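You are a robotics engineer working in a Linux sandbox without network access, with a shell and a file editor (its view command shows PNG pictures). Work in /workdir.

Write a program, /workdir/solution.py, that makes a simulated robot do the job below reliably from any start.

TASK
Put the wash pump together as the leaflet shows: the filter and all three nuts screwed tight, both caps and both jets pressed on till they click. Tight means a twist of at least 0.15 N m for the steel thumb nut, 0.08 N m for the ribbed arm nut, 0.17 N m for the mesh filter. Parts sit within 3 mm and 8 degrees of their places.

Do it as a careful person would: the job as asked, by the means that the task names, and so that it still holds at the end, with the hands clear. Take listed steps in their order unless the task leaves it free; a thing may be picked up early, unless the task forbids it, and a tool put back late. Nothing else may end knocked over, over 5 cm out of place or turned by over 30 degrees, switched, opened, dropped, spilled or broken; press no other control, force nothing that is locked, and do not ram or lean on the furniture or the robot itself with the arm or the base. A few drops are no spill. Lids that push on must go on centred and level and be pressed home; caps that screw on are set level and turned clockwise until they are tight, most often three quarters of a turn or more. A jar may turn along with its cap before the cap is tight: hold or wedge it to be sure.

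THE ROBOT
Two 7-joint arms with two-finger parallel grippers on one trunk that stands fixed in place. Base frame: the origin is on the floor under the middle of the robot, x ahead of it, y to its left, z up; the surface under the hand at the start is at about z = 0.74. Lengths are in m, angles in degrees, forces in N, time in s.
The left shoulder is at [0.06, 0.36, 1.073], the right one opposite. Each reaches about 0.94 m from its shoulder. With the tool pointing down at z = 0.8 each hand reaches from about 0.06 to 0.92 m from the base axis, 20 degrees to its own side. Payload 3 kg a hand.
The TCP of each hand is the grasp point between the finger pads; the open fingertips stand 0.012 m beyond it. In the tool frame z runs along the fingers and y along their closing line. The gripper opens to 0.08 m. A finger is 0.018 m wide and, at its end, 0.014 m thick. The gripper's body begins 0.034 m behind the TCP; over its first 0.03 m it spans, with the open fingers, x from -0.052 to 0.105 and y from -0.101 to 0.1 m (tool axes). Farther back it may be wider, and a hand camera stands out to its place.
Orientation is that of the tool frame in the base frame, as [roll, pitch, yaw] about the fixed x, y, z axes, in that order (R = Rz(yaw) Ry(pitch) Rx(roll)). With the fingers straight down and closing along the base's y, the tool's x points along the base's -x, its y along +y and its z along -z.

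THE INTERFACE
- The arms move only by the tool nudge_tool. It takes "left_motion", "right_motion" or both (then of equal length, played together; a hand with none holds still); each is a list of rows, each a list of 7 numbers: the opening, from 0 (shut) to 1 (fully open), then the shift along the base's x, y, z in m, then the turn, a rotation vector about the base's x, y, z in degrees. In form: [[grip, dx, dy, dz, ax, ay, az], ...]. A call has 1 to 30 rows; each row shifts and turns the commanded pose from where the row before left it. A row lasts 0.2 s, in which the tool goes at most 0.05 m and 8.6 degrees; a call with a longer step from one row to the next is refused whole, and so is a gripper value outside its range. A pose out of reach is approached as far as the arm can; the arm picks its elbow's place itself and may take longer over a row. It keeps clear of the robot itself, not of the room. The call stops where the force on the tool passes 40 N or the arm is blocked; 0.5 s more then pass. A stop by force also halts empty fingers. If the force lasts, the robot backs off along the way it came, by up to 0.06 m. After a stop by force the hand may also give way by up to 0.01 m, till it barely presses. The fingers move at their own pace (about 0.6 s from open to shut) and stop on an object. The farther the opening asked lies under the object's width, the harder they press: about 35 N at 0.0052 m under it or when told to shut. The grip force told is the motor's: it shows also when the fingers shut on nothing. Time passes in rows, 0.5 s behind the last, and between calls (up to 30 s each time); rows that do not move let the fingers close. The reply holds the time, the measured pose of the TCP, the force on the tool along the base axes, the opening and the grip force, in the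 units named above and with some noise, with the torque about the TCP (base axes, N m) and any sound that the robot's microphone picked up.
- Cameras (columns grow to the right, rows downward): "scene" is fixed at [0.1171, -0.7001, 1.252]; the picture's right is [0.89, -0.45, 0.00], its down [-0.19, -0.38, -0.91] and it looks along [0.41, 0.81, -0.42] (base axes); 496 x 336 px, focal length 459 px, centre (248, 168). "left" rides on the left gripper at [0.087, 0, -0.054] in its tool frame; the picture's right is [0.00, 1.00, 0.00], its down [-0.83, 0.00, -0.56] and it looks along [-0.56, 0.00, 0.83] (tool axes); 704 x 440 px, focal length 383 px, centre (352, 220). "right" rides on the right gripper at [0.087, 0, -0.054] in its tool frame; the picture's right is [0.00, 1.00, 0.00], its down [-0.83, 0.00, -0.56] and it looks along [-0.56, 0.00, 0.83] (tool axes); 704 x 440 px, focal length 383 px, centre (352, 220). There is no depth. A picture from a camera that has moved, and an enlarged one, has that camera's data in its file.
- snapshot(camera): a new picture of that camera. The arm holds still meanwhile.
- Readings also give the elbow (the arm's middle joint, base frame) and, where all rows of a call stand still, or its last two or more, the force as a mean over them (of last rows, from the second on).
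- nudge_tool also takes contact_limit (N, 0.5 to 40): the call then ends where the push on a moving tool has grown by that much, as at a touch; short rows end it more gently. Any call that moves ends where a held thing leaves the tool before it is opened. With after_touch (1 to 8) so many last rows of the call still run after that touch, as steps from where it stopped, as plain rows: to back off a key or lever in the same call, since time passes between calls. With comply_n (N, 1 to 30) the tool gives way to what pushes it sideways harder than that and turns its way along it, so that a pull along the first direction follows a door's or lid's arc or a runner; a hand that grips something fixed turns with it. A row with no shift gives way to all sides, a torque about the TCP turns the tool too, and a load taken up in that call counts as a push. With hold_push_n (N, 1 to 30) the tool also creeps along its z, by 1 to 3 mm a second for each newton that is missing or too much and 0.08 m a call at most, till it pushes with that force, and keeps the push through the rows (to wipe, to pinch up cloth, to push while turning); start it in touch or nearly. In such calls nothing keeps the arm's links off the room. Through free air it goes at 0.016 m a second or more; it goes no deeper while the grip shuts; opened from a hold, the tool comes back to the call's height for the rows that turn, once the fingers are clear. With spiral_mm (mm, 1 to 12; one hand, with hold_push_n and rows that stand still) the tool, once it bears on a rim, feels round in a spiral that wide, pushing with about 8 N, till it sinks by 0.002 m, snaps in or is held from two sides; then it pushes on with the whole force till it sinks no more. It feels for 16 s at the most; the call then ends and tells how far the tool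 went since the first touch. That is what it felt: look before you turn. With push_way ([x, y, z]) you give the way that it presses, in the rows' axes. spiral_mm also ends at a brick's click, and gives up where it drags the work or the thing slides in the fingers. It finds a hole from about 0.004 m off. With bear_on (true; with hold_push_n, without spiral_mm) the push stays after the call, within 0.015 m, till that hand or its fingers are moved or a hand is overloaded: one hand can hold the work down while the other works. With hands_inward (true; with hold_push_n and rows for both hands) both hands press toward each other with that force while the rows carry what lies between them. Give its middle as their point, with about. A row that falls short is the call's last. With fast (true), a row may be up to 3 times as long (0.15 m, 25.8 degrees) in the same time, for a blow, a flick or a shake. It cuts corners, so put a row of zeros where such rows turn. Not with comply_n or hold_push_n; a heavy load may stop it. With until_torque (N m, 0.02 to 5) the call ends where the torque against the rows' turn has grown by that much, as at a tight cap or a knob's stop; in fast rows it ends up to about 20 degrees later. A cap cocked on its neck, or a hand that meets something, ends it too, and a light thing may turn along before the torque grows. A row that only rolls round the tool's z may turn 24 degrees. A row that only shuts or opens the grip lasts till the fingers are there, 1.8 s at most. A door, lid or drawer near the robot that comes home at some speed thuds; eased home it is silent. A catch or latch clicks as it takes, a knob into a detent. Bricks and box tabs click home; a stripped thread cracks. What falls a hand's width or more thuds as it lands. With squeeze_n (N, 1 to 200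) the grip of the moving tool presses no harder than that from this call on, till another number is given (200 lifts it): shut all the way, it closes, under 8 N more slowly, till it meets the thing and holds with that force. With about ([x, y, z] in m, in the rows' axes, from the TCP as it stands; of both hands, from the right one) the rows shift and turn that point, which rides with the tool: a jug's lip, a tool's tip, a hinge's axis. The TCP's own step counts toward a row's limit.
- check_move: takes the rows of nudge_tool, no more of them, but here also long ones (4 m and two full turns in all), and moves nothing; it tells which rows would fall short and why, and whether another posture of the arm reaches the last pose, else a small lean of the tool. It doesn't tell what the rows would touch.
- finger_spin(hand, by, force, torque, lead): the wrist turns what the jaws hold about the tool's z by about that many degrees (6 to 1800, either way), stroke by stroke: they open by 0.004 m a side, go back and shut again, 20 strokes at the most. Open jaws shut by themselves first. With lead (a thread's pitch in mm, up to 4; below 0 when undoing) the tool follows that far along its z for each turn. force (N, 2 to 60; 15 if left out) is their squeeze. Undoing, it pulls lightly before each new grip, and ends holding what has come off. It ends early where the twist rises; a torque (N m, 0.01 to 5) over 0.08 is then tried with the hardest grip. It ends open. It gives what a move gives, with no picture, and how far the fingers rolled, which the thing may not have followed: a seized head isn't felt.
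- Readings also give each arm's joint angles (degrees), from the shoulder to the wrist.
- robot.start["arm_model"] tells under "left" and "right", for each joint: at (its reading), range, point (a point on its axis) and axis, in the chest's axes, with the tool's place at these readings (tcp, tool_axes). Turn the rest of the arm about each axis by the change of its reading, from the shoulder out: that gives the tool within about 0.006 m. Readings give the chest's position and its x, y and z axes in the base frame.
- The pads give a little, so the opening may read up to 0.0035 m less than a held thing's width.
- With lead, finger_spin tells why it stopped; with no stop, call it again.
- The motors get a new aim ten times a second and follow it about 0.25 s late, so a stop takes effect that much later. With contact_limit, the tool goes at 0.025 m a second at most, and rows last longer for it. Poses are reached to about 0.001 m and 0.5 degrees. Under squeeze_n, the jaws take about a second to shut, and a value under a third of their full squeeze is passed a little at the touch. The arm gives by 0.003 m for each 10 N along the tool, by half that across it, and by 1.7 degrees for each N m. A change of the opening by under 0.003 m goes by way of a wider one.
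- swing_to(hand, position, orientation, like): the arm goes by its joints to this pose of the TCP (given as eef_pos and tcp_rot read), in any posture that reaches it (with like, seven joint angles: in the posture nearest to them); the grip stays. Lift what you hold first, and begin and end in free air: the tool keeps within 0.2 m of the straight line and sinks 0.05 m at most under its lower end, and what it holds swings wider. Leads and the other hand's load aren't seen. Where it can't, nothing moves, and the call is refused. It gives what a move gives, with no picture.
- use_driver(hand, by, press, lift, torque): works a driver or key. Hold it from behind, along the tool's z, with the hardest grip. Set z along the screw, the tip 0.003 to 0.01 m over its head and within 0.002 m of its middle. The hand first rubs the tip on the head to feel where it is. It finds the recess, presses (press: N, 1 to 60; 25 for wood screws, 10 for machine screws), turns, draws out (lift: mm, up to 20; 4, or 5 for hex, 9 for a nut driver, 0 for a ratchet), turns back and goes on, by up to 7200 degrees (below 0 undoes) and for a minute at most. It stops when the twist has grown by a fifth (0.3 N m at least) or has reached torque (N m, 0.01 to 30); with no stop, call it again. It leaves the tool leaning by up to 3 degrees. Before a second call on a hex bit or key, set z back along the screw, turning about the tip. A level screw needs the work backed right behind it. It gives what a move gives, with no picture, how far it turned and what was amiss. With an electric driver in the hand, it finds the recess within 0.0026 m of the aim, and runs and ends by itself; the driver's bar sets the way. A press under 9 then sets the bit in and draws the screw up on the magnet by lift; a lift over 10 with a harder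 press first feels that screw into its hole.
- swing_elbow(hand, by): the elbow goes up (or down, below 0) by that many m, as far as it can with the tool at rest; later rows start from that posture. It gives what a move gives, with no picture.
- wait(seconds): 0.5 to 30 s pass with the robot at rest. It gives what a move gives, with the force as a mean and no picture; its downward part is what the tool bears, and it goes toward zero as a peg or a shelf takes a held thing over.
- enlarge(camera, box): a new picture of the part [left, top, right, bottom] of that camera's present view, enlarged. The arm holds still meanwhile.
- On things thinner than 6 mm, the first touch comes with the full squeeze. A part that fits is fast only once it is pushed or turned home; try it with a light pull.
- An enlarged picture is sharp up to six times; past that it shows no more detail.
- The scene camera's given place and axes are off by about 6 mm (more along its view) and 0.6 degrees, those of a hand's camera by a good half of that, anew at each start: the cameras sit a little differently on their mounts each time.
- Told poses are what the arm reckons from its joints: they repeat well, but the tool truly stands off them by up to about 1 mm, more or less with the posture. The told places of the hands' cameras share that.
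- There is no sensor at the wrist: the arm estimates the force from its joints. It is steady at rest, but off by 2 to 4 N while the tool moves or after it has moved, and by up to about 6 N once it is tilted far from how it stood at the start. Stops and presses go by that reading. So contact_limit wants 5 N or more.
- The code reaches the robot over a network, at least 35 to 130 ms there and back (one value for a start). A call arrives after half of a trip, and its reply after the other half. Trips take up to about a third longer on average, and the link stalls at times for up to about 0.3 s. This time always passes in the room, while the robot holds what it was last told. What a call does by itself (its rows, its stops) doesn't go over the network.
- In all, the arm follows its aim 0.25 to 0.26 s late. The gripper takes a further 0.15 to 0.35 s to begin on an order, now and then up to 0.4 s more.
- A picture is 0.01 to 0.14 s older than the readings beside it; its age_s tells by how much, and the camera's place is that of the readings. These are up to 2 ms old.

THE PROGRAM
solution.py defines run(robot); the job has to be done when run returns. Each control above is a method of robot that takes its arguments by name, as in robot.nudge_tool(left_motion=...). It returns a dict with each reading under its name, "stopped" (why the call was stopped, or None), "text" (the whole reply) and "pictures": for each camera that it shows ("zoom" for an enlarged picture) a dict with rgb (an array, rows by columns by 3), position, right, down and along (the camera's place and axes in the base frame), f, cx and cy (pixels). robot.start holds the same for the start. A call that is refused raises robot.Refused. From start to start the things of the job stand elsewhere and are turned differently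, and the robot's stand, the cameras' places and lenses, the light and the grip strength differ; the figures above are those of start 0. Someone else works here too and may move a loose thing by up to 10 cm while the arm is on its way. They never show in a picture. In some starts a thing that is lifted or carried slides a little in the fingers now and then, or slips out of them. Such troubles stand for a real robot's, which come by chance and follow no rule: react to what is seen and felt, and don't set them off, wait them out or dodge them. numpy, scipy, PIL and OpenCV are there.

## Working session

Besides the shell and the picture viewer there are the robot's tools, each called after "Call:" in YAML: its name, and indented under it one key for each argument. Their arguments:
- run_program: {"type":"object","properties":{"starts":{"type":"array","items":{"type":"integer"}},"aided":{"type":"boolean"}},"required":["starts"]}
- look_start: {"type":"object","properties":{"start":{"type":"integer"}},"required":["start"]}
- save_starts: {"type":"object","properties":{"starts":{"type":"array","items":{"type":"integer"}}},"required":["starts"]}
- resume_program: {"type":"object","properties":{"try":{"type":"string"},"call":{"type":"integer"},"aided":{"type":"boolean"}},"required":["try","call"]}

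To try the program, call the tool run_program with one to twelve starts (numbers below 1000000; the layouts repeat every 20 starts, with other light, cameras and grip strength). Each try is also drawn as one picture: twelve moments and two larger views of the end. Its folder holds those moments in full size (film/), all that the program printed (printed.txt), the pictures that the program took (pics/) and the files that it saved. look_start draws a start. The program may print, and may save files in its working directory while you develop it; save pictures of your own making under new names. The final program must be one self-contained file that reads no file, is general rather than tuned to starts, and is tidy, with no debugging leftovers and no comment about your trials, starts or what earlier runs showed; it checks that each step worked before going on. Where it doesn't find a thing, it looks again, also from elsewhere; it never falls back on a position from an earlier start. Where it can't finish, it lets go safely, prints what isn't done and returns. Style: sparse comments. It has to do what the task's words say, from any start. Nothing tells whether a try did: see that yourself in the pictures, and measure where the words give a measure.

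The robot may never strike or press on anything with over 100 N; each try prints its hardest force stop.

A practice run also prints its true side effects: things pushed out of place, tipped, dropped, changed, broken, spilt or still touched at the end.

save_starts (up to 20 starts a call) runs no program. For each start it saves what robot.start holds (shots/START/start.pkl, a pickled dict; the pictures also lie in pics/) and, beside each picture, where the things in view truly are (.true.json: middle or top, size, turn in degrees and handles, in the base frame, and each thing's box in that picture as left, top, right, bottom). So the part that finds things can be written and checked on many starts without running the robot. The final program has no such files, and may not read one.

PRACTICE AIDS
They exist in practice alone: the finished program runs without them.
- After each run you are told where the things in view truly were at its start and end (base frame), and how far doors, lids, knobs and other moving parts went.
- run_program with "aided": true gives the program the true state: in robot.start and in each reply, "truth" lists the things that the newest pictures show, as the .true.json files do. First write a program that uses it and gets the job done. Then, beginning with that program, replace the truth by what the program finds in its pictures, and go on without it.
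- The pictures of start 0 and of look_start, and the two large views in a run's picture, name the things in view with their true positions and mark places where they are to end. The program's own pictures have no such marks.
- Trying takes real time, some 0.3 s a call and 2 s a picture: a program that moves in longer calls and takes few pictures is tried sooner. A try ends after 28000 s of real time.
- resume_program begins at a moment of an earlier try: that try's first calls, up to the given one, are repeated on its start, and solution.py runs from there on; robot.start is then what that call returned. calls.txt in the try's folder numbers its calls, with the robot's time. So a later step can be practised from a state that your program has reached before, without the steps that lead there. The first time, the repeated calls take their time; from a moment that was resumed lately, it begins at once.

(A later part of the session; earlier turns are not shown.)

Call:
run_program:
  starts: [181,182,183,184,185,186,187,188]
  aided: true

```text
start 181: the program ran to its end; ended at 685 s after 367 calls; force stops 0; side effects: none; picture: runs/055_start181/film.png
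truly, at the start (base frame, m): pump housing middle [0.566, -0.104, 0.764], turned -78.0 degrees; shaft seal middle [0.418, 0.201, 0.744], turned -108.0 degrees; pump impeller middle [0.475, 0.063, 0.75], turned -22.0 degrees; pump cover middle [0.553, 0.181, 0.778], turned 138.0 degrees; thrust ring middle [0.331, -0.284, 0.745], turned 134.0 degrees; spare spray arm middle [0.29, 0.182, 0.749], turned -99.0 degrees; drain valve middle [0.614, -0.239, 0.757], turned 147.0 degrees; coarse strainer middle [0.48, -0.321, 0.759], turned 125.0 degrees; impeller cap middle [0.354, -0.034, 0.745], turned -98.0 degrees; steel thumb nut middle [0.409, -0.258, 0.749], turned -118.0 degrees; steel thumb nut middle [0.418, -0.05, 0.749], turned 36.0 degrees; ribbed arm nut middle [0.383, 0.035, 0.748], turned 106.0 degrees; spray jet middle [0.276, -0.183, 0.746], turned 153.0 degrees; spray jet middle [0.576, -0.286, 0.746], turned 123.0 degrees; valve cap middle [0.366, -0.186, 0.752], turned 50.0 degrees; mesh filter middle [0.614, 0.05, 0.763], turned 90.0 degrees
truly, at the end (base frame, m): pump housing middle [0.566, -0.104, 0.764], turned -78.0 degrees; shaft seal middle [0.418, 0.201, 0.744], turned -108.0 degrees; pump impeller middle [0.475, 0.063, 0.75], turned -22.0 degrees; pump cover middle [0.553, 0.181, 0.778], turned 138.0 degrees; thrust ring middle [0.36, -0.272, 0.745], turned -52.0 degrees; spare spray arm middle [0.29, 0.182, 0.749], turned -99.0 degrees; drain valve middle [0.614, -0.239, 0.757], turned 147.0 degrees; coarse strainer middle [0.48, -0.321, 0.759], turned 125.0 degrees; impeller cap middle [0.368, -0.108, 0.745], turned 91.0 degrees; steel thumb nut middle [0.404, 0.12, 0.749], turned -30.0 degrees; steel thumb nut middle [0.418, -0.05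, 0.749], turned 36.0 degrees; ribbed arm nut middle [0.383, 0.035, 0.748], turned 106.0 degrees; spray jet middle [0.443, -0.187, 0.746], turned -148.0 degrees; spray jet middle [0.576, -0.286, 0.746], turned 123.0 degrees; valve cap middle [0.366, -0.186, 0.752], turned 50.0 degrees; mesh filter middle [0.614, 0.05, 0.763], turned 90.0 degrees
jet [10.  0.  6.] tilt 0 ['DONE'] call 119
thumb nut [ 15. -21.   9.] tilt 180 ['DONE'] call 237
thrust ring [19. 66.  5.] tilt 180 ['DONE'] call 290
impeller cap [12. 31.  5.] tilt 0 ['DONE'] call 364

start 182: the program ran to its end; ended at 496 s after 279 calls; force stops 0; side effects: none; picture: runs/055_start182/film.png
truly, at the start (base frame, m): pump housing middle [0.636, 0.07, 0.764], turned -90.0 degrees; shaft seal middle [0.507, 0.058, 0.744], turned -136.0 degrees; pump impeller middle [0.605, 0.386, 0.75], turned -115.0 degrees; pump cover middle [0.606, 0.263, 0.778], turned 88.0 degrees; thrust ring middle [0.365, 0.325, 0.745], turned 73.0 degrees; spare spray arm middle [0.385, 0.181, 0.749], turned -78.0 degrees; drain valve middle [0.761, 0.001, 0.757], turned 148.0 degrees; coarse strainer middle [0.368, 0.028, 0.759], turned -49.0 degrees; impeller cap middle [0.51, 0.23, 0.745], turned 108.0 degrees; steel thumb nut middle [0.39, -0.074, 0.749], turned -52.0 degrees; steel thumb nut middle [0.672, -0.144, 0.749], turned -166.0 degrees; ribbed arm nut middle [0.572, -0.149, 0.748], turned 36.0 degrees; spray jet middle [0.515, -0.023, 0.746], turned 107.0 degrees; spray jet middle [0.759, 0.17, 0.746], turned 67.0 degrees; valve cap middle [0.577, -0.061, 0.752], turned -175.0 degrees; mesh filter middle [0.707, -0.077, 0.763], turned 60.0 degrees
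truly, at the end (base frame, m): pump housing middle [0.636, 0.07, 0.764], turned -90.0 degrees; shaft seal middle [0.507, 0.058, 0.744], turned -136.0 degrees; pump impeller middle [0.605, 0.386, 0.75], turned -115.0 degrees; pump cover middle [0.606, 0.263, 0.778], turned 88.0 degrees; thrust ring middle [0.365, 0.325, 0.745], turned 73.0 degrees; spare spray arm middle [0.385, 0.181, 0.749], turned -78.0 degrees; drain valve middle [0.761, 0.001, 0.757], turned 148.0 degrees; coarse strainer middle [0.368, 0.028, 0.759], turned -49.0 degrees; impeller cap middle [0.459, 0.204, 0.745], turned 62.0 degrees; steel thumb nut middle [0.447, -0.124, 0.749], turned -52.0 degrees; steel thumb nut middle [0.672, -0.144, 0.749], turned -166.0 degrees; ribbed arm nut middle [0.479, 0.132, 0.748], turned -153.0 degrees; spray jet middle [0.449, -0.047, 0.746], turned -13.0 degrees; spray jet middle [0.759, 0.17, 0.746], turned 67.0 degrees; valve cap middle [0.577, -0.061, 0.752], turned -175.0 degrees; mesh filter middle [0.707, -0.077, 0.763], turned 60.0 degrees
thumb nut [16. -1.  9.] tilt 0 ['DONE'] call 100
jet [11. 10.  6.] tilt 0 ['DONE'] call 161
impeller cap [  2. -77.   5.] tilt 0 ['DONE'] call 213
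arm nut [20.  0.  8.] tilt 0 ['DONE'] call 276

start 183: the program ran to its end; ended at 907 s after 464 calls; force stops 0; side effects: none; picture: runs/055_start183/film.png
truly, at the start (base frame, m): pump housing middle [0.525, 0.0, 0.764], turned -90.0 degrees; shaft seal middle [0.509, 0.313, 0.744], turned -74.0 degrees; pump impeller middle [0.328, -0.19, 0.75], turned -1.0 degrees; pump cover middle [0.451, 0.155, 0.778], turned 85.0 degrees; thrust ring middle [0.341, 0.137, 0.745], turned -110.0 degrees; spare spray arm middle [0.378, 0.0, 0.749], turned -89.0 degrees; drain valve middle [0.435, -0.13, 0.757], turned 158.0 degrees; coarse strainer middle [0.603, -0.152, 0.759], turned 153.0 degrees; impeller cap middle [0.443, 0.266, 0.745], turned 20.0 degrees; steel thumb nut middle [0.27, -0.095, 0.749], turned -176.0 degrees; steel thumb nut middle [0.392, -0.24, 0.749], turned -29.0 degrees; ribbed arm nut middle [0.338, 0.193, 0.748], turned 92.0 degrees; spray jet middle [0.264, -0.149, 0.746], turned -28.0 degrees; spray jet middle [0.314, 0.054, 0.746], turned 10.0 degrees; valve cap middle [0.617, 0.261, 0.752], turned 4.0 degrees; mesh filter middle [0.494, -0.219, 0.763], turned 8.0 degrees
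truly, at the end (base frame, m): pump housing middle [0.525, 0.0, 0.764], turned -90.0 degrees; shaft seal middle [0.588, 0.032, 0.744], turned -18.0 degrees; pump impeller middle [0.328, -0.19, 0.75], turned -1.0 degrees; pump cover middle [0.451, 0.155, 0.778], turned 85.0 degrees; thrust ring middle [0.341, 0.137, 0.745], turned -110.0 degrees; spare spray arm middle [0.378, 0.0, 0.749], turned -89.0 degrees; drain valve middle [0.435, -0.13, 0.757], turned 158.0 degrees; coarse strainer middle [0.603, -0.152, 0.759], turned 153.0 degrees; impeller cap middle [0.443, 0.266, 0.745], turned 20.0 degrees; steel thumb nut middle [0.27, -0.095, 0.749], turned -176.0 degrees; steel thumb nut middle [0.392, -0.24, 0.749], turned -29.0 degrees; ribbed arm nut middle [0.3, 0.217, 0.748], turned -170.0 degrees; spray jet middle [0.381, 0.226, 0.748], turned 23.0 degrees; spray jet middle [0.304, 0.295, 0.746], turned 41.0 degrees; valve cap middle [0.617, 0.261, 0.752], turned 4.0 degrees; mesh filter middle [0.494, -0.219, 0.763], turned 8.0 degrees
jet [11.  0.  6.] tilt 0 ['unseen', 'DONE'] call 139
seal [10. -1.  4.] tilt 0 ['unseen', 'unseen', 'unseen', 'unseen'] call 219
arm nut [ 18. -42.   8.] tilt 180 ['DONE'] call 340
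jet [96. 12.  8.] tilt 90 ['the arm does not reach', 'DONE'] call 457

start 184: the program ran to its end; ended at 731 s after 403 calls; force stops 0; side effects: none; picture: runs/055_start184/film.png
truly, at the start (base frame, m): pump housing middle [0.479, 0.007, 0.764], turned -171.0 degrees; shaft seal middle [0.546, 0.128, 0.744], turned 13.0 degrees; pump impeller middle [0.589, 0.304, 0.75], turned 159.0 degrees; pump cover middle [0.369, 0.24, 0.778], turned 115.0 degrees; thrust ring middle [0.376, 0.145, 0.745], turned -160.0 degrees; spare spray arm middle [0.289, 0.012, 0.749], turned -111.0 degrees; drain valve middle [0.584, 0.158, 0.757], turned 164.0 degrees; coarse strainer middle [0.617, -0.185, 0.759], turned -88.0 degrees; impeller cap middle [0.479, 0.249, 0.745], turned 53.0 degrees; steel thumb nut middle [0.444, -0.228, 0.749], turned -34.0 degrees; steel thumb nut middle [0.511, -0.126, 0.749], turned -15.0 degrees; ribbed arm nut middle [0.273, -0.252, 0.748], turned 173.0 degrees; spray jet middle [0.388, -0.138, 0.746], turned 107.0 degrees; spray jet middle [0.517, -0.189, 0.746], turned -109.0 degrees; valve cap middle [0.641, -0.022, 0.752], turned 27.0 degrees; mesh filter middle [0.317, -0.183, 0.763], turned -117.0 degrees
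truly, at the end (base frame, m): pump housing middle [0.479, 0.007, 0.764], turned -171.0 degrees; shaft seal middle [0.452, 0.176, 0.744], turned 5.0 degrees; pump impeller middle [0.589, 0.304, 0.75], turned 159.0 degrees; pump cover middle [0.369, 0.24, 0.778], turned 115.0 degrees; thrust ring middle [0.376, 0.145, 0.745], turned -160.0 degrees; spare spray arm middle [0.289, 0.012, 0.749], turned -111.0 degrees; drain valve middle [0.521, 0.152, 0.757], turned 163.0 degrees; coarse strainer middle [0.617, -0.185, 0.759], turned -88.0 degrees; impeller cap middle [0.479, 0.249, 0.745], turned 53.0 degrees; steel thumb nut middle [0.42, -0.225, 0.749], turned 17.0 degrees; steel thumb nut middle [0.511, -0.126, 0.749], turned -15.0 degrees; ribbed arm nut middle [0.273, -0.252, 0.748], turned 173.0 degrees; spray jet middle [0.441, -0.152, 0.746], turned -137.0 degrees; spray jet middle [0.517, -0.189, 0.746], turned -109.0 degrees; valve cap middle [0.641, -0.022, 0.752], turned 27.0 degrees; mesh filter middle [0.317, -0.183, 0.763], turned -117.0 degrees
seal [80.  5.  4.] tilt 180 ['DONE'] call 91
valve [12. -1. 17.] tilt 0 ['DONE'] call 154
jet [108. -24.   8.] tilt 90 ['DONE'] call 277
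thumb nut [ 16. -14.   9.] tilt 180 ['DONE'] call 399

start 185: the program ran to its end; ended at 1074 s after 505 calls; force stops 0; side effects: none; picture: runs/055_start185/film.png
truly, at the start (base frame, m): pump housing middle [0.579, -0.022, 0.764], turned -92.0 degrees; shaft seal middle [0.439, 0.053, 0.744], turned 175.0 degrees; pump impeller middle [0.338, 0.034, 0.75], turned -166.0 degrees; pump cover middle [0.667, 0.237, 0.778], turned 20.0 degrees; thrust ring middle [0.489, 0.236, 0.745], turned -87.0 degrees; spare spray arm middle [0.386, -0.083, 0.749], turned -32.0 degrees; drain valve middle [0.565, 0.106, 0.757], turned 101.0 degrees; coarse strainer middle [0.582, -0.276, 0.759], turned -113.0 degrees; impeller cap middle [0.684, -0.101, 0.745], turned 90.0 degrees; steel thumb nut middle [0.429, -0.311, 0.749], turned 92.0 degrees; steel thumb nut middle [0.65, -0.306, 0.749], turned -58.0 degrees; ribbed arm nut middle [0.41, 0.103, 0.748], turned -159.0 degrees; spray jet middle [0.602, -0.167, 0.746], turned -167.0 degrees; spray jet middle [0.534, -0.147, 0.746], turned -131.0 degrees; valve cap middle [0.664, -0.159, 0.752], turned -175.0 degrees; mesh filter middle [0.361, -0.267, 0.763], turned -92.0 degrees
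truly, at the end (base frame, m): pump housing middle [0.58, -0.022, 0.764], turned -92.0 degrees; shaft seal middle [0.439, 0.053, 0.744], turned 175.0 degrees; pump impeller middle [0.338, 0.034, 0.75], turned -166.0 degrees; pump cover middle [0.667, 0.237, 0.778], turned 20.0 degrees; thrust ring middle [0.448, 0.177, 0.745], turned -98.0 degrees; spare spray arm middle [0.384, -0.084, 0.749], turned -33.0 degrees; drain valve middle [0.449, -0.22, 0.757], turned 68.0 degrees; coarse strainer middle [0.582, -0.276, 0.759], turned -113.0 degrees; impeller cap middle [0.684, -0.101, 0.745], turned 90.0 degrees; steel thumb nut middle [0.429, -0.311, 0.749], turned 92.0 degrees; steel thumb nut middle [0.341, 0.149, 0.75], turned -166.0 degrees; ribbed arm nut middle [0.41, 0.103, 0.748], turned -159.0 degrees; spray jet middle [0.444, -0.031, 0.748], turned -4.0 degrees; spray jet middle [0.534, -0.147, 0.746], turned -131.0 degrees; valve cap middle [0.664, -0.159, 0.752], turned -175.0 degrees; mesh filter middle [0.361, -0.267, 0.763], turned -92.0 degrees
valve [12. -0. 17.] tilt 0 ['DONE'] call 100
thrust ring [13.  0.  5.] tilt 0 ['DONE'] call 160
thumb nut [103.  11.   9.] tilt 180 ['is not where it seemed to be', 'is not where it seemed to be', 'is not where it seemed to be', 'is not where it seemed to be'] call 315
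jet [ 47. -66.   8.] tilt 90 ['the hand met something', 'the hand met something', 'the hand met something', 'the hand met something'] call 496

start 186: the program ran to its end; ended at 543 s after 307 calls; force stops 0; side effects: none; picture: runs/055_start186/film.png
truly, at the start (base frame, m): pump housing middle [0.575, -0.1, 0.764], turned -90.0 degrees; shaft seal middle [0.416, -0.043, 0.744], turned -175.0 degrees; pump impeller middle [0.512, 0.062, 0.75], turned -180.0 degrees; pump cover middle [0.603, 0.071, 0.778], turned -1.0 degrees; thrust ring middle [0.445, -0.09, 0.745], turned 103.0 degrees; spare spray arm middle [0.455, -0.257, 0.749], turned -90.0 degrees; drain valve middle [0.685, 0.031, 0.757], turned 122.0 degrees; coarse strainer middle [0.544, -0.354, 0.759], turned -40.0 degrees; impeller cap middle [0.47, 0.196, 0.745], turned -151.0 degrees; steel thumb nut middle [0.349, -0.26, 0.749], turned 161.0 degrees; steel thumb nut middle [0.446, 0.06, 0.749], turned 8.0 degrees; ribbed arm nut middle [0.632, -0.24, 0.748], turned 170.0 degrees; spray jet middle [0.719, -0.304, 0.746], turned -60.0 degrees; spray jet middle [0.313, -0.072, 0.746], turned -38.0 degrees; valve cap middle [0.712, -0.059, 0.752], turned 168.0 degrees; mesh filter middle [0.56, -0.251, 0.763], turned -157.0 degrees
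truly, at the end (base frame, m): 
thrust ring [81. 36.  5.] tilt 180 ['DONE'] call 90
impeller cap [  32. -295.    5.] tilt 0 ['DONE'] call 143
jet [188. -28.   6.] tilt 0 ['DONE'] call 250
seal [ 85. -57.   4.] tilt 0 ['DONE'] call 304

start 187: the program ran to its end; ended at 784 s after 424 calls; force stops 0; side effects: none; picture: runs/055_start187/film.png
truly, at the start (base frame, m): pump housing middle [0.559, 0.025, 0.764], turned -87.0 degrees; shaft seal middle [0.503, 0.249, 0.744], turned -79.0 degrees; pump impeller middle [0.353, 0.218, 0.75], turned 126.0 degrees; pump cover middle [0.676, 0.218, 0.778], turned -139.0 degrees; thrust ring middle [0.571, 0.22, 0.745], turned 146.0 degrees; spare spray arm middle [0.404, -0.043, 0.749], turned 105.0 degrees; drain valve middle [0.329, 0.025, 0.757], turned -12.0 degrees; coarse strainer middle [0.708, -0.151, 0.759], turned 128.0 degrees; impeller cap middle [0.422, 0.135, 0.745], turned 3.0 degrees; steel thumb nut middle [0.333, -0.245, 0.749], turned 170.0 degrees; steel thumb nut middle [0.598, -0.258, 0.749], turned 134.0 degrees; ribbed arm nut middle [0.434, -0.265, 0.748], turned 87.0 degrees; spray jet middle [0.725, 0.055, 0.746], turned 64.0 degrees; spray jet middle [0.536, -0.199, 0.746], turned -17.0 degrees; valve cap middle [0.674, 0.099, 0.752], turned 109.0 degrees; mesh filter middle [0.577, -0.139, 0.763], turned -94.0 degrees
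truly, at the end (base frame, m): pump housing middle [0.559, 0.025, 0.764], turned -87.0 degrees; shaft seal middle [0.4, 0.117, 0.744], turned 84.0 degrees; pump impeller middle [0.353, 0.218, 0.75], turned 126.0 degrees; pump cover middle [0.676, 0.218, 0.778], turned -139.0 degrees; thrust ring middle [0.571, 0.22, 0.745], turned 146.0 degrees; spare spray arm middle [0.404, -0.043, 0.749], turned 105.0 degrees; drain valve middle [0.368, -0.177, 0.757], turned -99.0 degrees; coarse strainer middle [0.708, -0.151, 0.759], turned 128.0 degrees; impeller cap middle [0.448, 0.172, 0.745], turned 136.0 degrees; steel thumb nut middle [0.333, -0.245, 0.749], turned 170.0 degrees; steel thumb nut middle [0.598, -0.258, 0.749], turned 134.0 degrees; ribbed arm nut middle [0.448, -0.219, 0.748], turned 112.0 degrees; spray jet middle [0.725, 0.055, 0.746], turned 64.0 degrees; spray jet middle [0.536, -0.199, 0.746], turned -17.0 degrees; valve cap middle [0.674, 0.099, 0.752], turned 109.0 degrees; mesh filter middle [0.577, -0.139, 0.763], turned -94.0 degrees
impeller cap [67. 56.  8.] tilt 90 ['DONE'] call 130
arm nut [26. 82.  8.] tilt 180 ['the hand met something', 'DONE'] call 269
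seal [ 16. -47.   4.] tilt 180 ['DONE'] call 324
valve [42. 52.  7.] tilt 98 ['DONE'] call 421

start 188: the program ran to its end; ended at 686 s after 322 calls; force stops 0; side effects: none; picture: runs/055_start188/film.png
truly, at the start (base frame, m): pump housing middle [0.633, 0.022, 0.764], turned 98.0 degrees; shaft seal middle [0.491, -0.043, 0.744], turned -89.0 degrees; pump impeller middle [0.536, 0.251, 0.75], turned 33.0 degrees; pump cover middle [0.676, 0.294, 0.778], turned 106.0 degrees; thrust ring middle [0.437, 0.106, 0.745], turned 27.0 degrees; spare spray arm middle [0.431, -0.239, 0.749], turned -96.0 degrees; drain valve middle [0.768, 0.035, 0.757], turned 78.0 degrees; coarse strainer middle [0.576, -0.163, 0.759], turned 25.0 degrees; impeller cap middle [0.438, 0.198, 0.745], turned -89.0 degrees; steel thumb nut middle [0.444, -0.063, 0.749], turned -159.0 degrees; steel thumb nut middle [0.504, -0.099, 0.749], turned -37.0 degrees; ribbed arm nut middle [0.384, -0.042, 0.748], turned -6.0 degrees; spray jet middle [0.818, -0.206, 0.746], turned -5.0 degrees; spray jet middle [0.516, -0.261, 0.746], turned 123.0 degrees; valve cap middle [0.693, 0.209, 0.752], turned 174.0 degrees; mesh filter middle [0.698, -0.15, 0.763], turned -84.0 degrees
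truly, at the end (base frame, m): pump housing middle [0.633, 0.022, 0.764], turned 98.0 degrees; shaft seal middle [0.491, -0.043, 0.744], turned -89.0 degrees; pump impeller middle [0.536, 0.251, 0.75], turned 33.0 degrees; pump cover middle [0.676, 0.294, 0.778], turned 106.0 degrees; thrust ring middle [0.486, 0.071, 0.745], turned 20.0 degrees; spare spray arm middle [0.431, -0.239, 0.749], turned -96.0 degrees; drain valve middle [0.495, -0.076, 0.747], turned -23.0 degrees; coarse strainer middle [0.576, -0.163, 0.759], turned 25.0 degrees; impeller cap middle [0.438, 0.198, 0.745], turned -89.0 degrees; steel thumb nut middle [0.444, -0.063, 0.749], turned -159.0 degrees; steel thumb nut middle [0.504, -0.099, 0.749], turned -37.0 degrees; ribbed arm nut middle [0.441, 0.02, 0.748], turned -159.0 degrees; spray jet middle [0.499, 0.151, 0.746], turned 49.0 degrees; spray jet middle [0.566, 0.059, 0.746], turned 88.0 degrees; valve cap middle [0.693, 0.209, 0.752], turned 174.0 degrees; mesh filter middle [0.698, -0.15, 0.763], turned -84.0 degrees
arm nut [127.   2.   7.] tilt 180 ['DONE'] call 149
jet [ 26. -25.   6.] tilt 180 ['DONE'] call 212
valve [97. 79.  7.] tilt 98 ['is not where it seemed to be', 'is not where it seemed to be', 'is not where it seemed to be', 'unseen'] call 301
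thrust ring not dropped: the thrust ring is not where it was
```

```bash
cd /workdir; for r in 183 185 188; do echo "== $r"; grep -v "fit#" runs/055_start$r/log.txt | grep -E "DROPPED|side \(|  rest|resting|  !|bench \(|stopped|found (seal|thumb nut|valve |jet)" | awk -v r=$r '/DROPPED/{n++} (r==183&&(n==2||n==4))||(r==185&&n>=3)||(r==188&&n==3){print}' | grep -v -E "$( [ $r = 188 ] && echo 'found (seal|thumb|jet)' || ( [ $r = 183 ] && echo 'found (thumb|valve)' || echo 'found (seal|valve)'))" | cut -c1-175; done
```

```text
== 183
 167 t300 DROPPED seal [10. -1.  4.] 0
 180 t315   found jet (366.25 262.72 740.00 | -0.00 0.00 0.0)
 180 t315   found jet (313.75 52.72 740.00 | -0.00 0.00 0.0)
 193 t349   found jet (366.25 263.26 740.00 | -0.00 0.00 0.0)
 193 t349   found jet (312.50 54.51 740.00 | -0.00 0.00 0.0)
 206 t383   found jet (366.25 262.57 740.00 | -0.00 0.00 0.0)
 206 t383   found jet (315.00 54.75 740.00 | -0.00 0.00 0.0)
 219 t415   found jet (366.25 263.25 740.00 | -0.00 0.00 0.0)
 219 t415   found jet (313.75 53.69 740.00 | -0.00 0.00 0.0)
 232 t449   found jet (366.25 263.42 740.00 | -0.00 0.00 0.0)
 232 t449   found jet (313.75 54.21 740.00 | -0.00 0.00 0.0)
 360 t691 DROPPED jet [96. 12.  8.] 90
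 373 t706   found jet (312.50 54.25 740.00 | -0.00 0.00 0.0)
 373 t706   found jet (672.50 45.50 740.00 | -0.00 0.00 0.0)
 382 t744   resting v129 share 0.74
 382 t744   rest 90 (673.62 44.71 740.00 | -0.00 0.00 31.3) TRUE(674 45 737 yaw -59 tilt 90)
 382 t744   bench (312.00 -12.00 740.00 | 0.00 0.00 -165.9)
 382 t744   side (0, 0) room 6.7
 403 t781   resting v132 share 0.67
 403 t781   rest 90 (314.03 -15.18 740.00 | 0.00 0.00 -165.0) TRUE(314 -15 738 yaw -75 tilt 90)
 413 t800   ! shift Trouble('the arm does not reach')
 413 t800   ! stand_up Trouble('the arm does not reach')
 418 t810     l nudge 9 {'contact_limit': 6} (380.00 229.00 755.20 | -24.95 -10.28 -67.6) gap 15.1/37 [-0.3, -1.8, 2.9] [0.27, 0.07, 0.13] stopped in row 9 (left hand): the fo
 436 t836   found jet (315.00 53.89 740.00 | -0.00 0.00 0.0)
 436 t836   found jet (381.25 226.75 740.00 | -0.00 0.00 0.0)
 443 t870   resting v142 share 0.76
 443 t870   rest 0 (314.26 53.71 740.00 | 0.00 0.00 -0.0) TRUE(314 54 740 yaw 10 tilt 0)
 456 t889     l nudge 7 {'contact_limit': 6} (303.20 296.10 754.60 | 0.18 -0.14 -64.6) gap 14.9/37 [-0.2, 0.1, 1.5] [0.07, 0.02, 0.06] stopped in row 7 (left hand): the force 
== 185
 177 t320 DROPPED thumb nut [103.  11.   9.] 180
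 190 t337   found thumb nut (430.00 -311.16 740.00 | -0.00 0.00 0.0)
 190 t337   found jet (533.75 -147.41 740.00 | -0.00 0.00 0.0)
 190 t337   found jet (602.50 -167.41 740.00 | -0.00 0.00 0.0)
 190 t337   found thumb nut (403.75 -55.74 740.00 | -0.00 0.00 0.0)
 198 t370   resting v75 share 0.77
 198 t370   rest 180 (402.89 -61.28 740.00 | -0.00 0.00 0.0) TRUE(403 -61 740 yaw -139 tilt 180)
 198 t370   bench (344.00 148.00 740.00 | -0.00 0.00 170.8)
 198 t370   side (-120, 0) room 5.6
 219 t407   resting v78 share 0.61
 219 t407   rest 180 (344.17 148.18 740.00 | 0.00 0.00 -8.8) TRUE(344 148 740 yaw -140 tilt 180)
 238 t444   resting v81 share 0.58
 238 t444   rest 59 (332.17 163.87 740.00 | 0.00 0.00 -117.3) TRUE(332 163 735 yaw -113 tilt 58)
 238 t444   side (180, 0) room 12.0
 256 t479   resting v84 share 0.32
 256 t479   rest None (341.02 149.62 740.00 | -0.00 0.00 171.5) TRUE(340 149 733 yaw -165 tilt 59)
 256 t479   ! stand_up Trouble('the thumb nut is not where it seemed to be')
 269 t512   found thumb nut (430.00 -310.99 740.00 | -0.00 0.00 0.0)
 269 t512   found jet (602.50 -167.24 740.00 | -0.00 0.00 0.0)
 269 t512   found jet (533.75 -147.24 740.00 | -0.00 0.00 0.0)
 269 t512   found thumb nut (611.25 -77.62 770.00 | -0.00 0.00 0.0)
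 277 t545   resting v93 share 0.36
 277 t545   rest None (611.25 -77.62 770.00 | -0.00 0.00 0.0) TRUE(429 -311 740 yaw 92 tilt 0)
 277 t545   ! stand_up Trouble('the thumb nut is not where it seemed to be')
 290 t580   found thumb nut (430.00 -311.66 740.00 | -0.00 0.00 0.0)
 290 t580   found jet (602.50 -166.66 740.00 | -0.00 0.00 0.0)
 290 t580   found jet (535.00 -147.91 740.00 | -0.00 0.00 0.0)
 290 t580   found thumb nut (520.00 8.34 770.00 | -0.00 0.00 0.0)
 296 t612   resting v102 share 0.20
 296 t612   rest None (520.00 8.34 770.00 | -0.00 0.00 0.0) TRUE(340 149 733 yaw -165 tilt 59)
 296 t612   ! stand_up Trouble('the thumb nut is not where it seemed to be')
 309 t641   found thumb nut (430.00 -309.90 740.00 | -0.00 0.00 0.0)
 309 t641   found jet (533.75 -147.40 740.00 | -0.00 0.00 0.0)
 309 t641   found jet (602.50 -167.40 740.00 | -0.00 0.00 0.0)
 309 t641   found thumb nut (516.25 -32.86 770.00 | -0.00 0.00 0.0)
 315 t668   resting v111 share 0.28
 315 t668   rest None (516.25 -32.86 770.00 | -0.00 0.00 0.0) TRUE(340 149 733 yaw -165 tilt 59)
 315 t668   ! stand_up Trouble('the thumb nut is not where it seemed to be')
 328 t701   found thumb nut (428.75 -310.44 740.00 | -0.00 0.00 0.0)
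 328 t701   found jet (601.25 -166.69 740.00 | -0.00 0.00 0.0)
 328 t701   found jet (533.75 -146.69 740.00 | -0.00 0.00 0.0)
 346 t742 DROPPED jet [ 47. -66.   8.] 90
 359 t759   found thumb nut (430.00 -311.09 740.00 | -0.00 0.00 0.0)
 359 t759   found jet (533.75 -147.34 740.00 | -0.00 0.00 0.0)
 359 t759   found jet (462.50 47.43 740.00 | -0.00 0.00 0.0)
 365 t792   resting v132 share 0.69
 365 t792   rest 90 (462.72 49.34 740.00 | -0.00 0.00 99.1) TRUE(463 49 738 yaw -170 tilt 90)
 365 t792   bench (360.00 164.00 740.00 | 0.00 0.00 -143.2)
 365 t792   side (90, 0) room 4.1
 378 t819     l nudge 1 {'contact_limit': 12} (359.90 163.90 776.50 | 0.22 -0.46 -53.3) gap 12.4/30 [0.3, 0.2, 3.1] [0.07, 0.09, 0.01] stopped in row 1 (left hand): the force 
 378 t819   ! shift Trouble('the hand met something')
 378 t819   ! stand_up Trouble('the hand met something')
 383 t826     l nudge 7 {'contact_limit': 6} (444.30 -27.50 755.40 | 0.10 0.50 -90.3) gap 12.4/29 [0.3, 1.9, 0.2] [-0.09, 0.08, 0.12] stopped in row 7 (left hand): the force o
 398 t844   found thumb nut (428.75 -309.89 740.00 | -0.00 0.00 0.0)
 398 t844   found jet (533.75 -147.39 740.00 | -0.00 0.00 0.0)
 398 t844   found jet (443.75 -24.89 740.00 | -0.00 0.00 0.0)
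 404 t872   resting v142 share 0.58
 404 t872   rest 90 (443.78 -25.25 740.00 | 0.00 0.00 -180.0) TRUE(444 -25 740 yaw -90 tilt 90)
 404 t872   bench (344.00 148.00 740.00 | -0.00 0.00 170.8)
 404 t872   side (0, 0) room 12.0
 415 t889     r nudge 1 {'contact_limit': 12} (344.10 148.20 779.40 | -0.03 -0.20 170.9) gap 15.2/34 [1.2, 0.4, 2.3] [0.08, 0.26, -0.13] stopped in row 1 (right hand): the for
 415 t889   ! shift Trouble('the hand met something')
 415 t889   ! stand_up Trouble('the hand met something')
 420 t898     r nudge 7 {'contact_limit': 6} (444.40 -27.20 755.10 | -0.10 0.01 85.4) gap 15.2/34 [1.9, -0.4, 2.8] [0.04, 0.25, -0.13] stopped in row 7 (right hand): the force
 435 t916   found thumb nut (428.75 -310.44 740.00 | -0.00 0.00 0.0)
 435 t916   found jet (533.75 -147.94 740.00 | -0.00 0.00 0.0)
 435 t916   found jet (443.75 -27.94 740.00 | -0.00 0.00 0.0)
 443 t951   resting v152 share 0.81
 443 t951   rest 90 (444.55 -29.09 740.00 | -0.00 0.00 84.8) TRUE(444 -29 739 yaw 175 tilt 90)
 443 t951   bench (344.00 148.00 740.00 | -0.00 0.00 170.8)
 443 t951   side (-90, 0) room 12.0
 455 t975     r nudge 1 {'contact_limit': 12} (343.80 148.90 778.80 | 0.02 0.10 80.9) gap 12.4/37 [1.1, 0.7, 1.9] [-0.07, 0.13, -0.18] stopped in row 1 (right hand): the force
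 455 t975   ! shift Trouble('the hand met something')
 455 t975   ! stand_up Trouble('the hand met something')
 460 t982     r nudge 9 {'contact_limit': 6} (444.50 -28.00 754.20 | -0.00 -0.00 85.7) gap 12.4/37 [2.5, 1.8, 2.7] [-0.13, 0.39, -0.01] stopped in row 9 (right hand): the forc
 475 t1002   found thumb nut (430.00 -310.66 740.00 | -0.00 0.00 0.0)
 475 t1002   found jet (533.75 -146.91 740.00 | -0.00 0.00 0.0)
 475 t1002   found jet (445.00 -28.16 740.00 | -0.00 0.00 0.0)
 483 t1034   resting v162 share 0.58
 483 t1034   rest 90 (444.91 -28.17 740.00 | -0.00 0.00 176.3) TRUE(445 -28 739 yaw -94 tilt 90)
 483 t1034   bench (344.00 148.00 740.00 | -0.00 0.00 170.8)
 483 t1034   side (180, 0) room 12.0
 496 t1058     r nudge 1 {'contact_limit': 12} (344.80 148.80 779.00 | -0.07 0.21 -9.3) gap 15.2/35 [0.0, 0.4, 3.6] [0.0, 0.09, -0.12] stopped in row 1 (right hand): the force
 496 t1058   ! shift Trouble('the hand met something')
 496 t1058   ! stand_up Trouble('the hand met something')
== 188
 230 t421 DROPPED valve [97. 79.  7.] 98
 243 t437   found valve cap (692.50 209.12 740.00 | -0.00 0.00 0.0)
 243 t437   found valve (500.00 -69.51 740.00 | -0.00 0.00 0.0)
 249 t467   resting v83 share 0.27
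 249 t467   rest None (500.00 -69.51 740.00 | -0.00 0.00 0.0) TRUE(495 -76 734 yaw -23 tilt 98)
 249 t467   ! stand_up Trouble('the valve is not where it seemed to be')
 262 t497   found valve cap (692.50 209.79 740.00 | -0.00 0.00 0.0)
 262 t497   found valve (490.00 -85.75 740.00 | -0.00 0.00 0.0)
 268 t531   resting v92 share 0.28
 268 t531   rest None (490.00 -85.75 740.00 | -0.00 0.00 0.0) TRUE(495 -76 734 yaw -23 tilt 98)
 268 t531   ! stand_up Trouble('the valve is not where it seemed to be')
 281 t561   found valve cap (692.50 210.14 740.00 | -0.00 0.00 0.0)
 281 t561   found valve (587.50 85.14 770.00 | -0.00 0.00 0.0)
 288 t595   resting v101 share 0.32
 288 t595   rest None (587.50 85.14 770.00 | -0.00 0.00 0.0) TRUE(495 -76 734 yaw -23 tilt 98)
 288 t595   ! stand_up Trouble('the valve is not where it seemed to be')
 301 t624   found valve cap (692.50 209.45 740.00 | -0.00 0.00 0.0)
 314 t656   found valve cap (692.50 209.32 740.00 | -0.00 0.00 0.0)
 318 t678   ! pick Trouble('the thrust ring is not where it was')
```

```bash
cd /workdir && export OPENBLAS_NUM_THREADS=1; cat dev/sh.py dev/vw.py; python3 dev/sh.py 055_start185 /tmp/a.png 82 83 84; python3 dev/sh.py 055_start188 /tmp/b.png 81 82 83; python3 - <<'EOF'
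import cv2,numpy as np
a,b=cv2.imread('/tmp/a.png'),cv2.imread('/tmp/b.png'); print(a.shape,b.shape)
cv2.imwrite('/tmp/m.png',np.vstack([a,b]))
EOF
```

```text
# sh.py run out n1 n2 ... : montage of saved views (upright)
exec(open('/workdir/dev/vw.py').read())
ims=[np.ascontiguousarray(load_view(sys.argv[1],int(n)).rgb[::-1,::-1,::-1]) for n in sys.argv[3:]]
ims=[cv2.resize(i,(528,330),interpolation=cv2.INTER_AREA) for i in ims]
while len(ims)%3: ims.append(ims[0]*0)
cv2.imwrite(sys.argv[2],np.vstack([np.hstack(ims[k:k+3]) for k in range(0,len(ims),3)]))
"""load saved views:  exec(open('dev/vw.py').read())"""
import glob,pickle,os,sys,re
SRC=''.join(open(f).read() for f in sorted(glob.glob('/workdir/src/*.py'))); exec(SRC); exec(open('/workdir/dev/hooks.py').read()); SAVE=False
class FakeHand:
    calibrated=True
def load_view(run,n):
    d=pickle.load(open('/workdir/runs/%s/views/%d.pkl'%(run,n),'rb'))
    h=FakeHand(); h.pose,h.gap,h.mount,h.name=d['tool'],d['gap'],d['mount'],d['hand']
    v=View(h,dict(rgb=cv2.imdecode(d['png'],1),f=d['f'],cx=d['cx'],cy=d['cy'])); v.d=d
    v.pump=[Thing(*t) for t in d['pump']]; v.loose=[Thing(*t) for t in d['loose']]
    return v
def picks(run):
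    """(name, [(view id, pose)...]) for each pick"""
    out=[];cur=None
    for l in open('/workdir/runs/%s/log.txt'%run):
        m=re.match(r'\s*\d+ t\d+ pick (.*)',l)
        if m: cur=[]; out.append(cur); continue
        if ' insert' in l or ' ! ' in l or 'put_down' in l: cur=None
        m=re.search(r'fit#\d+ v(\d+) ([a-z ]+) \((\S+) (\S+) (\S+) \| \S+ \S+ (\S+)\) (\S+) (\(?)',l)
        if m and cur is not None and not m[8]: cur.append((m[2],int(m[1]),frame(float(m[3]),float(m[4]),float(m[5]),float(m[6])),float(m[7])))
    return [c for c in out if len(c)==3]
(330, 1584, 3) (330, 1584, 3)
```

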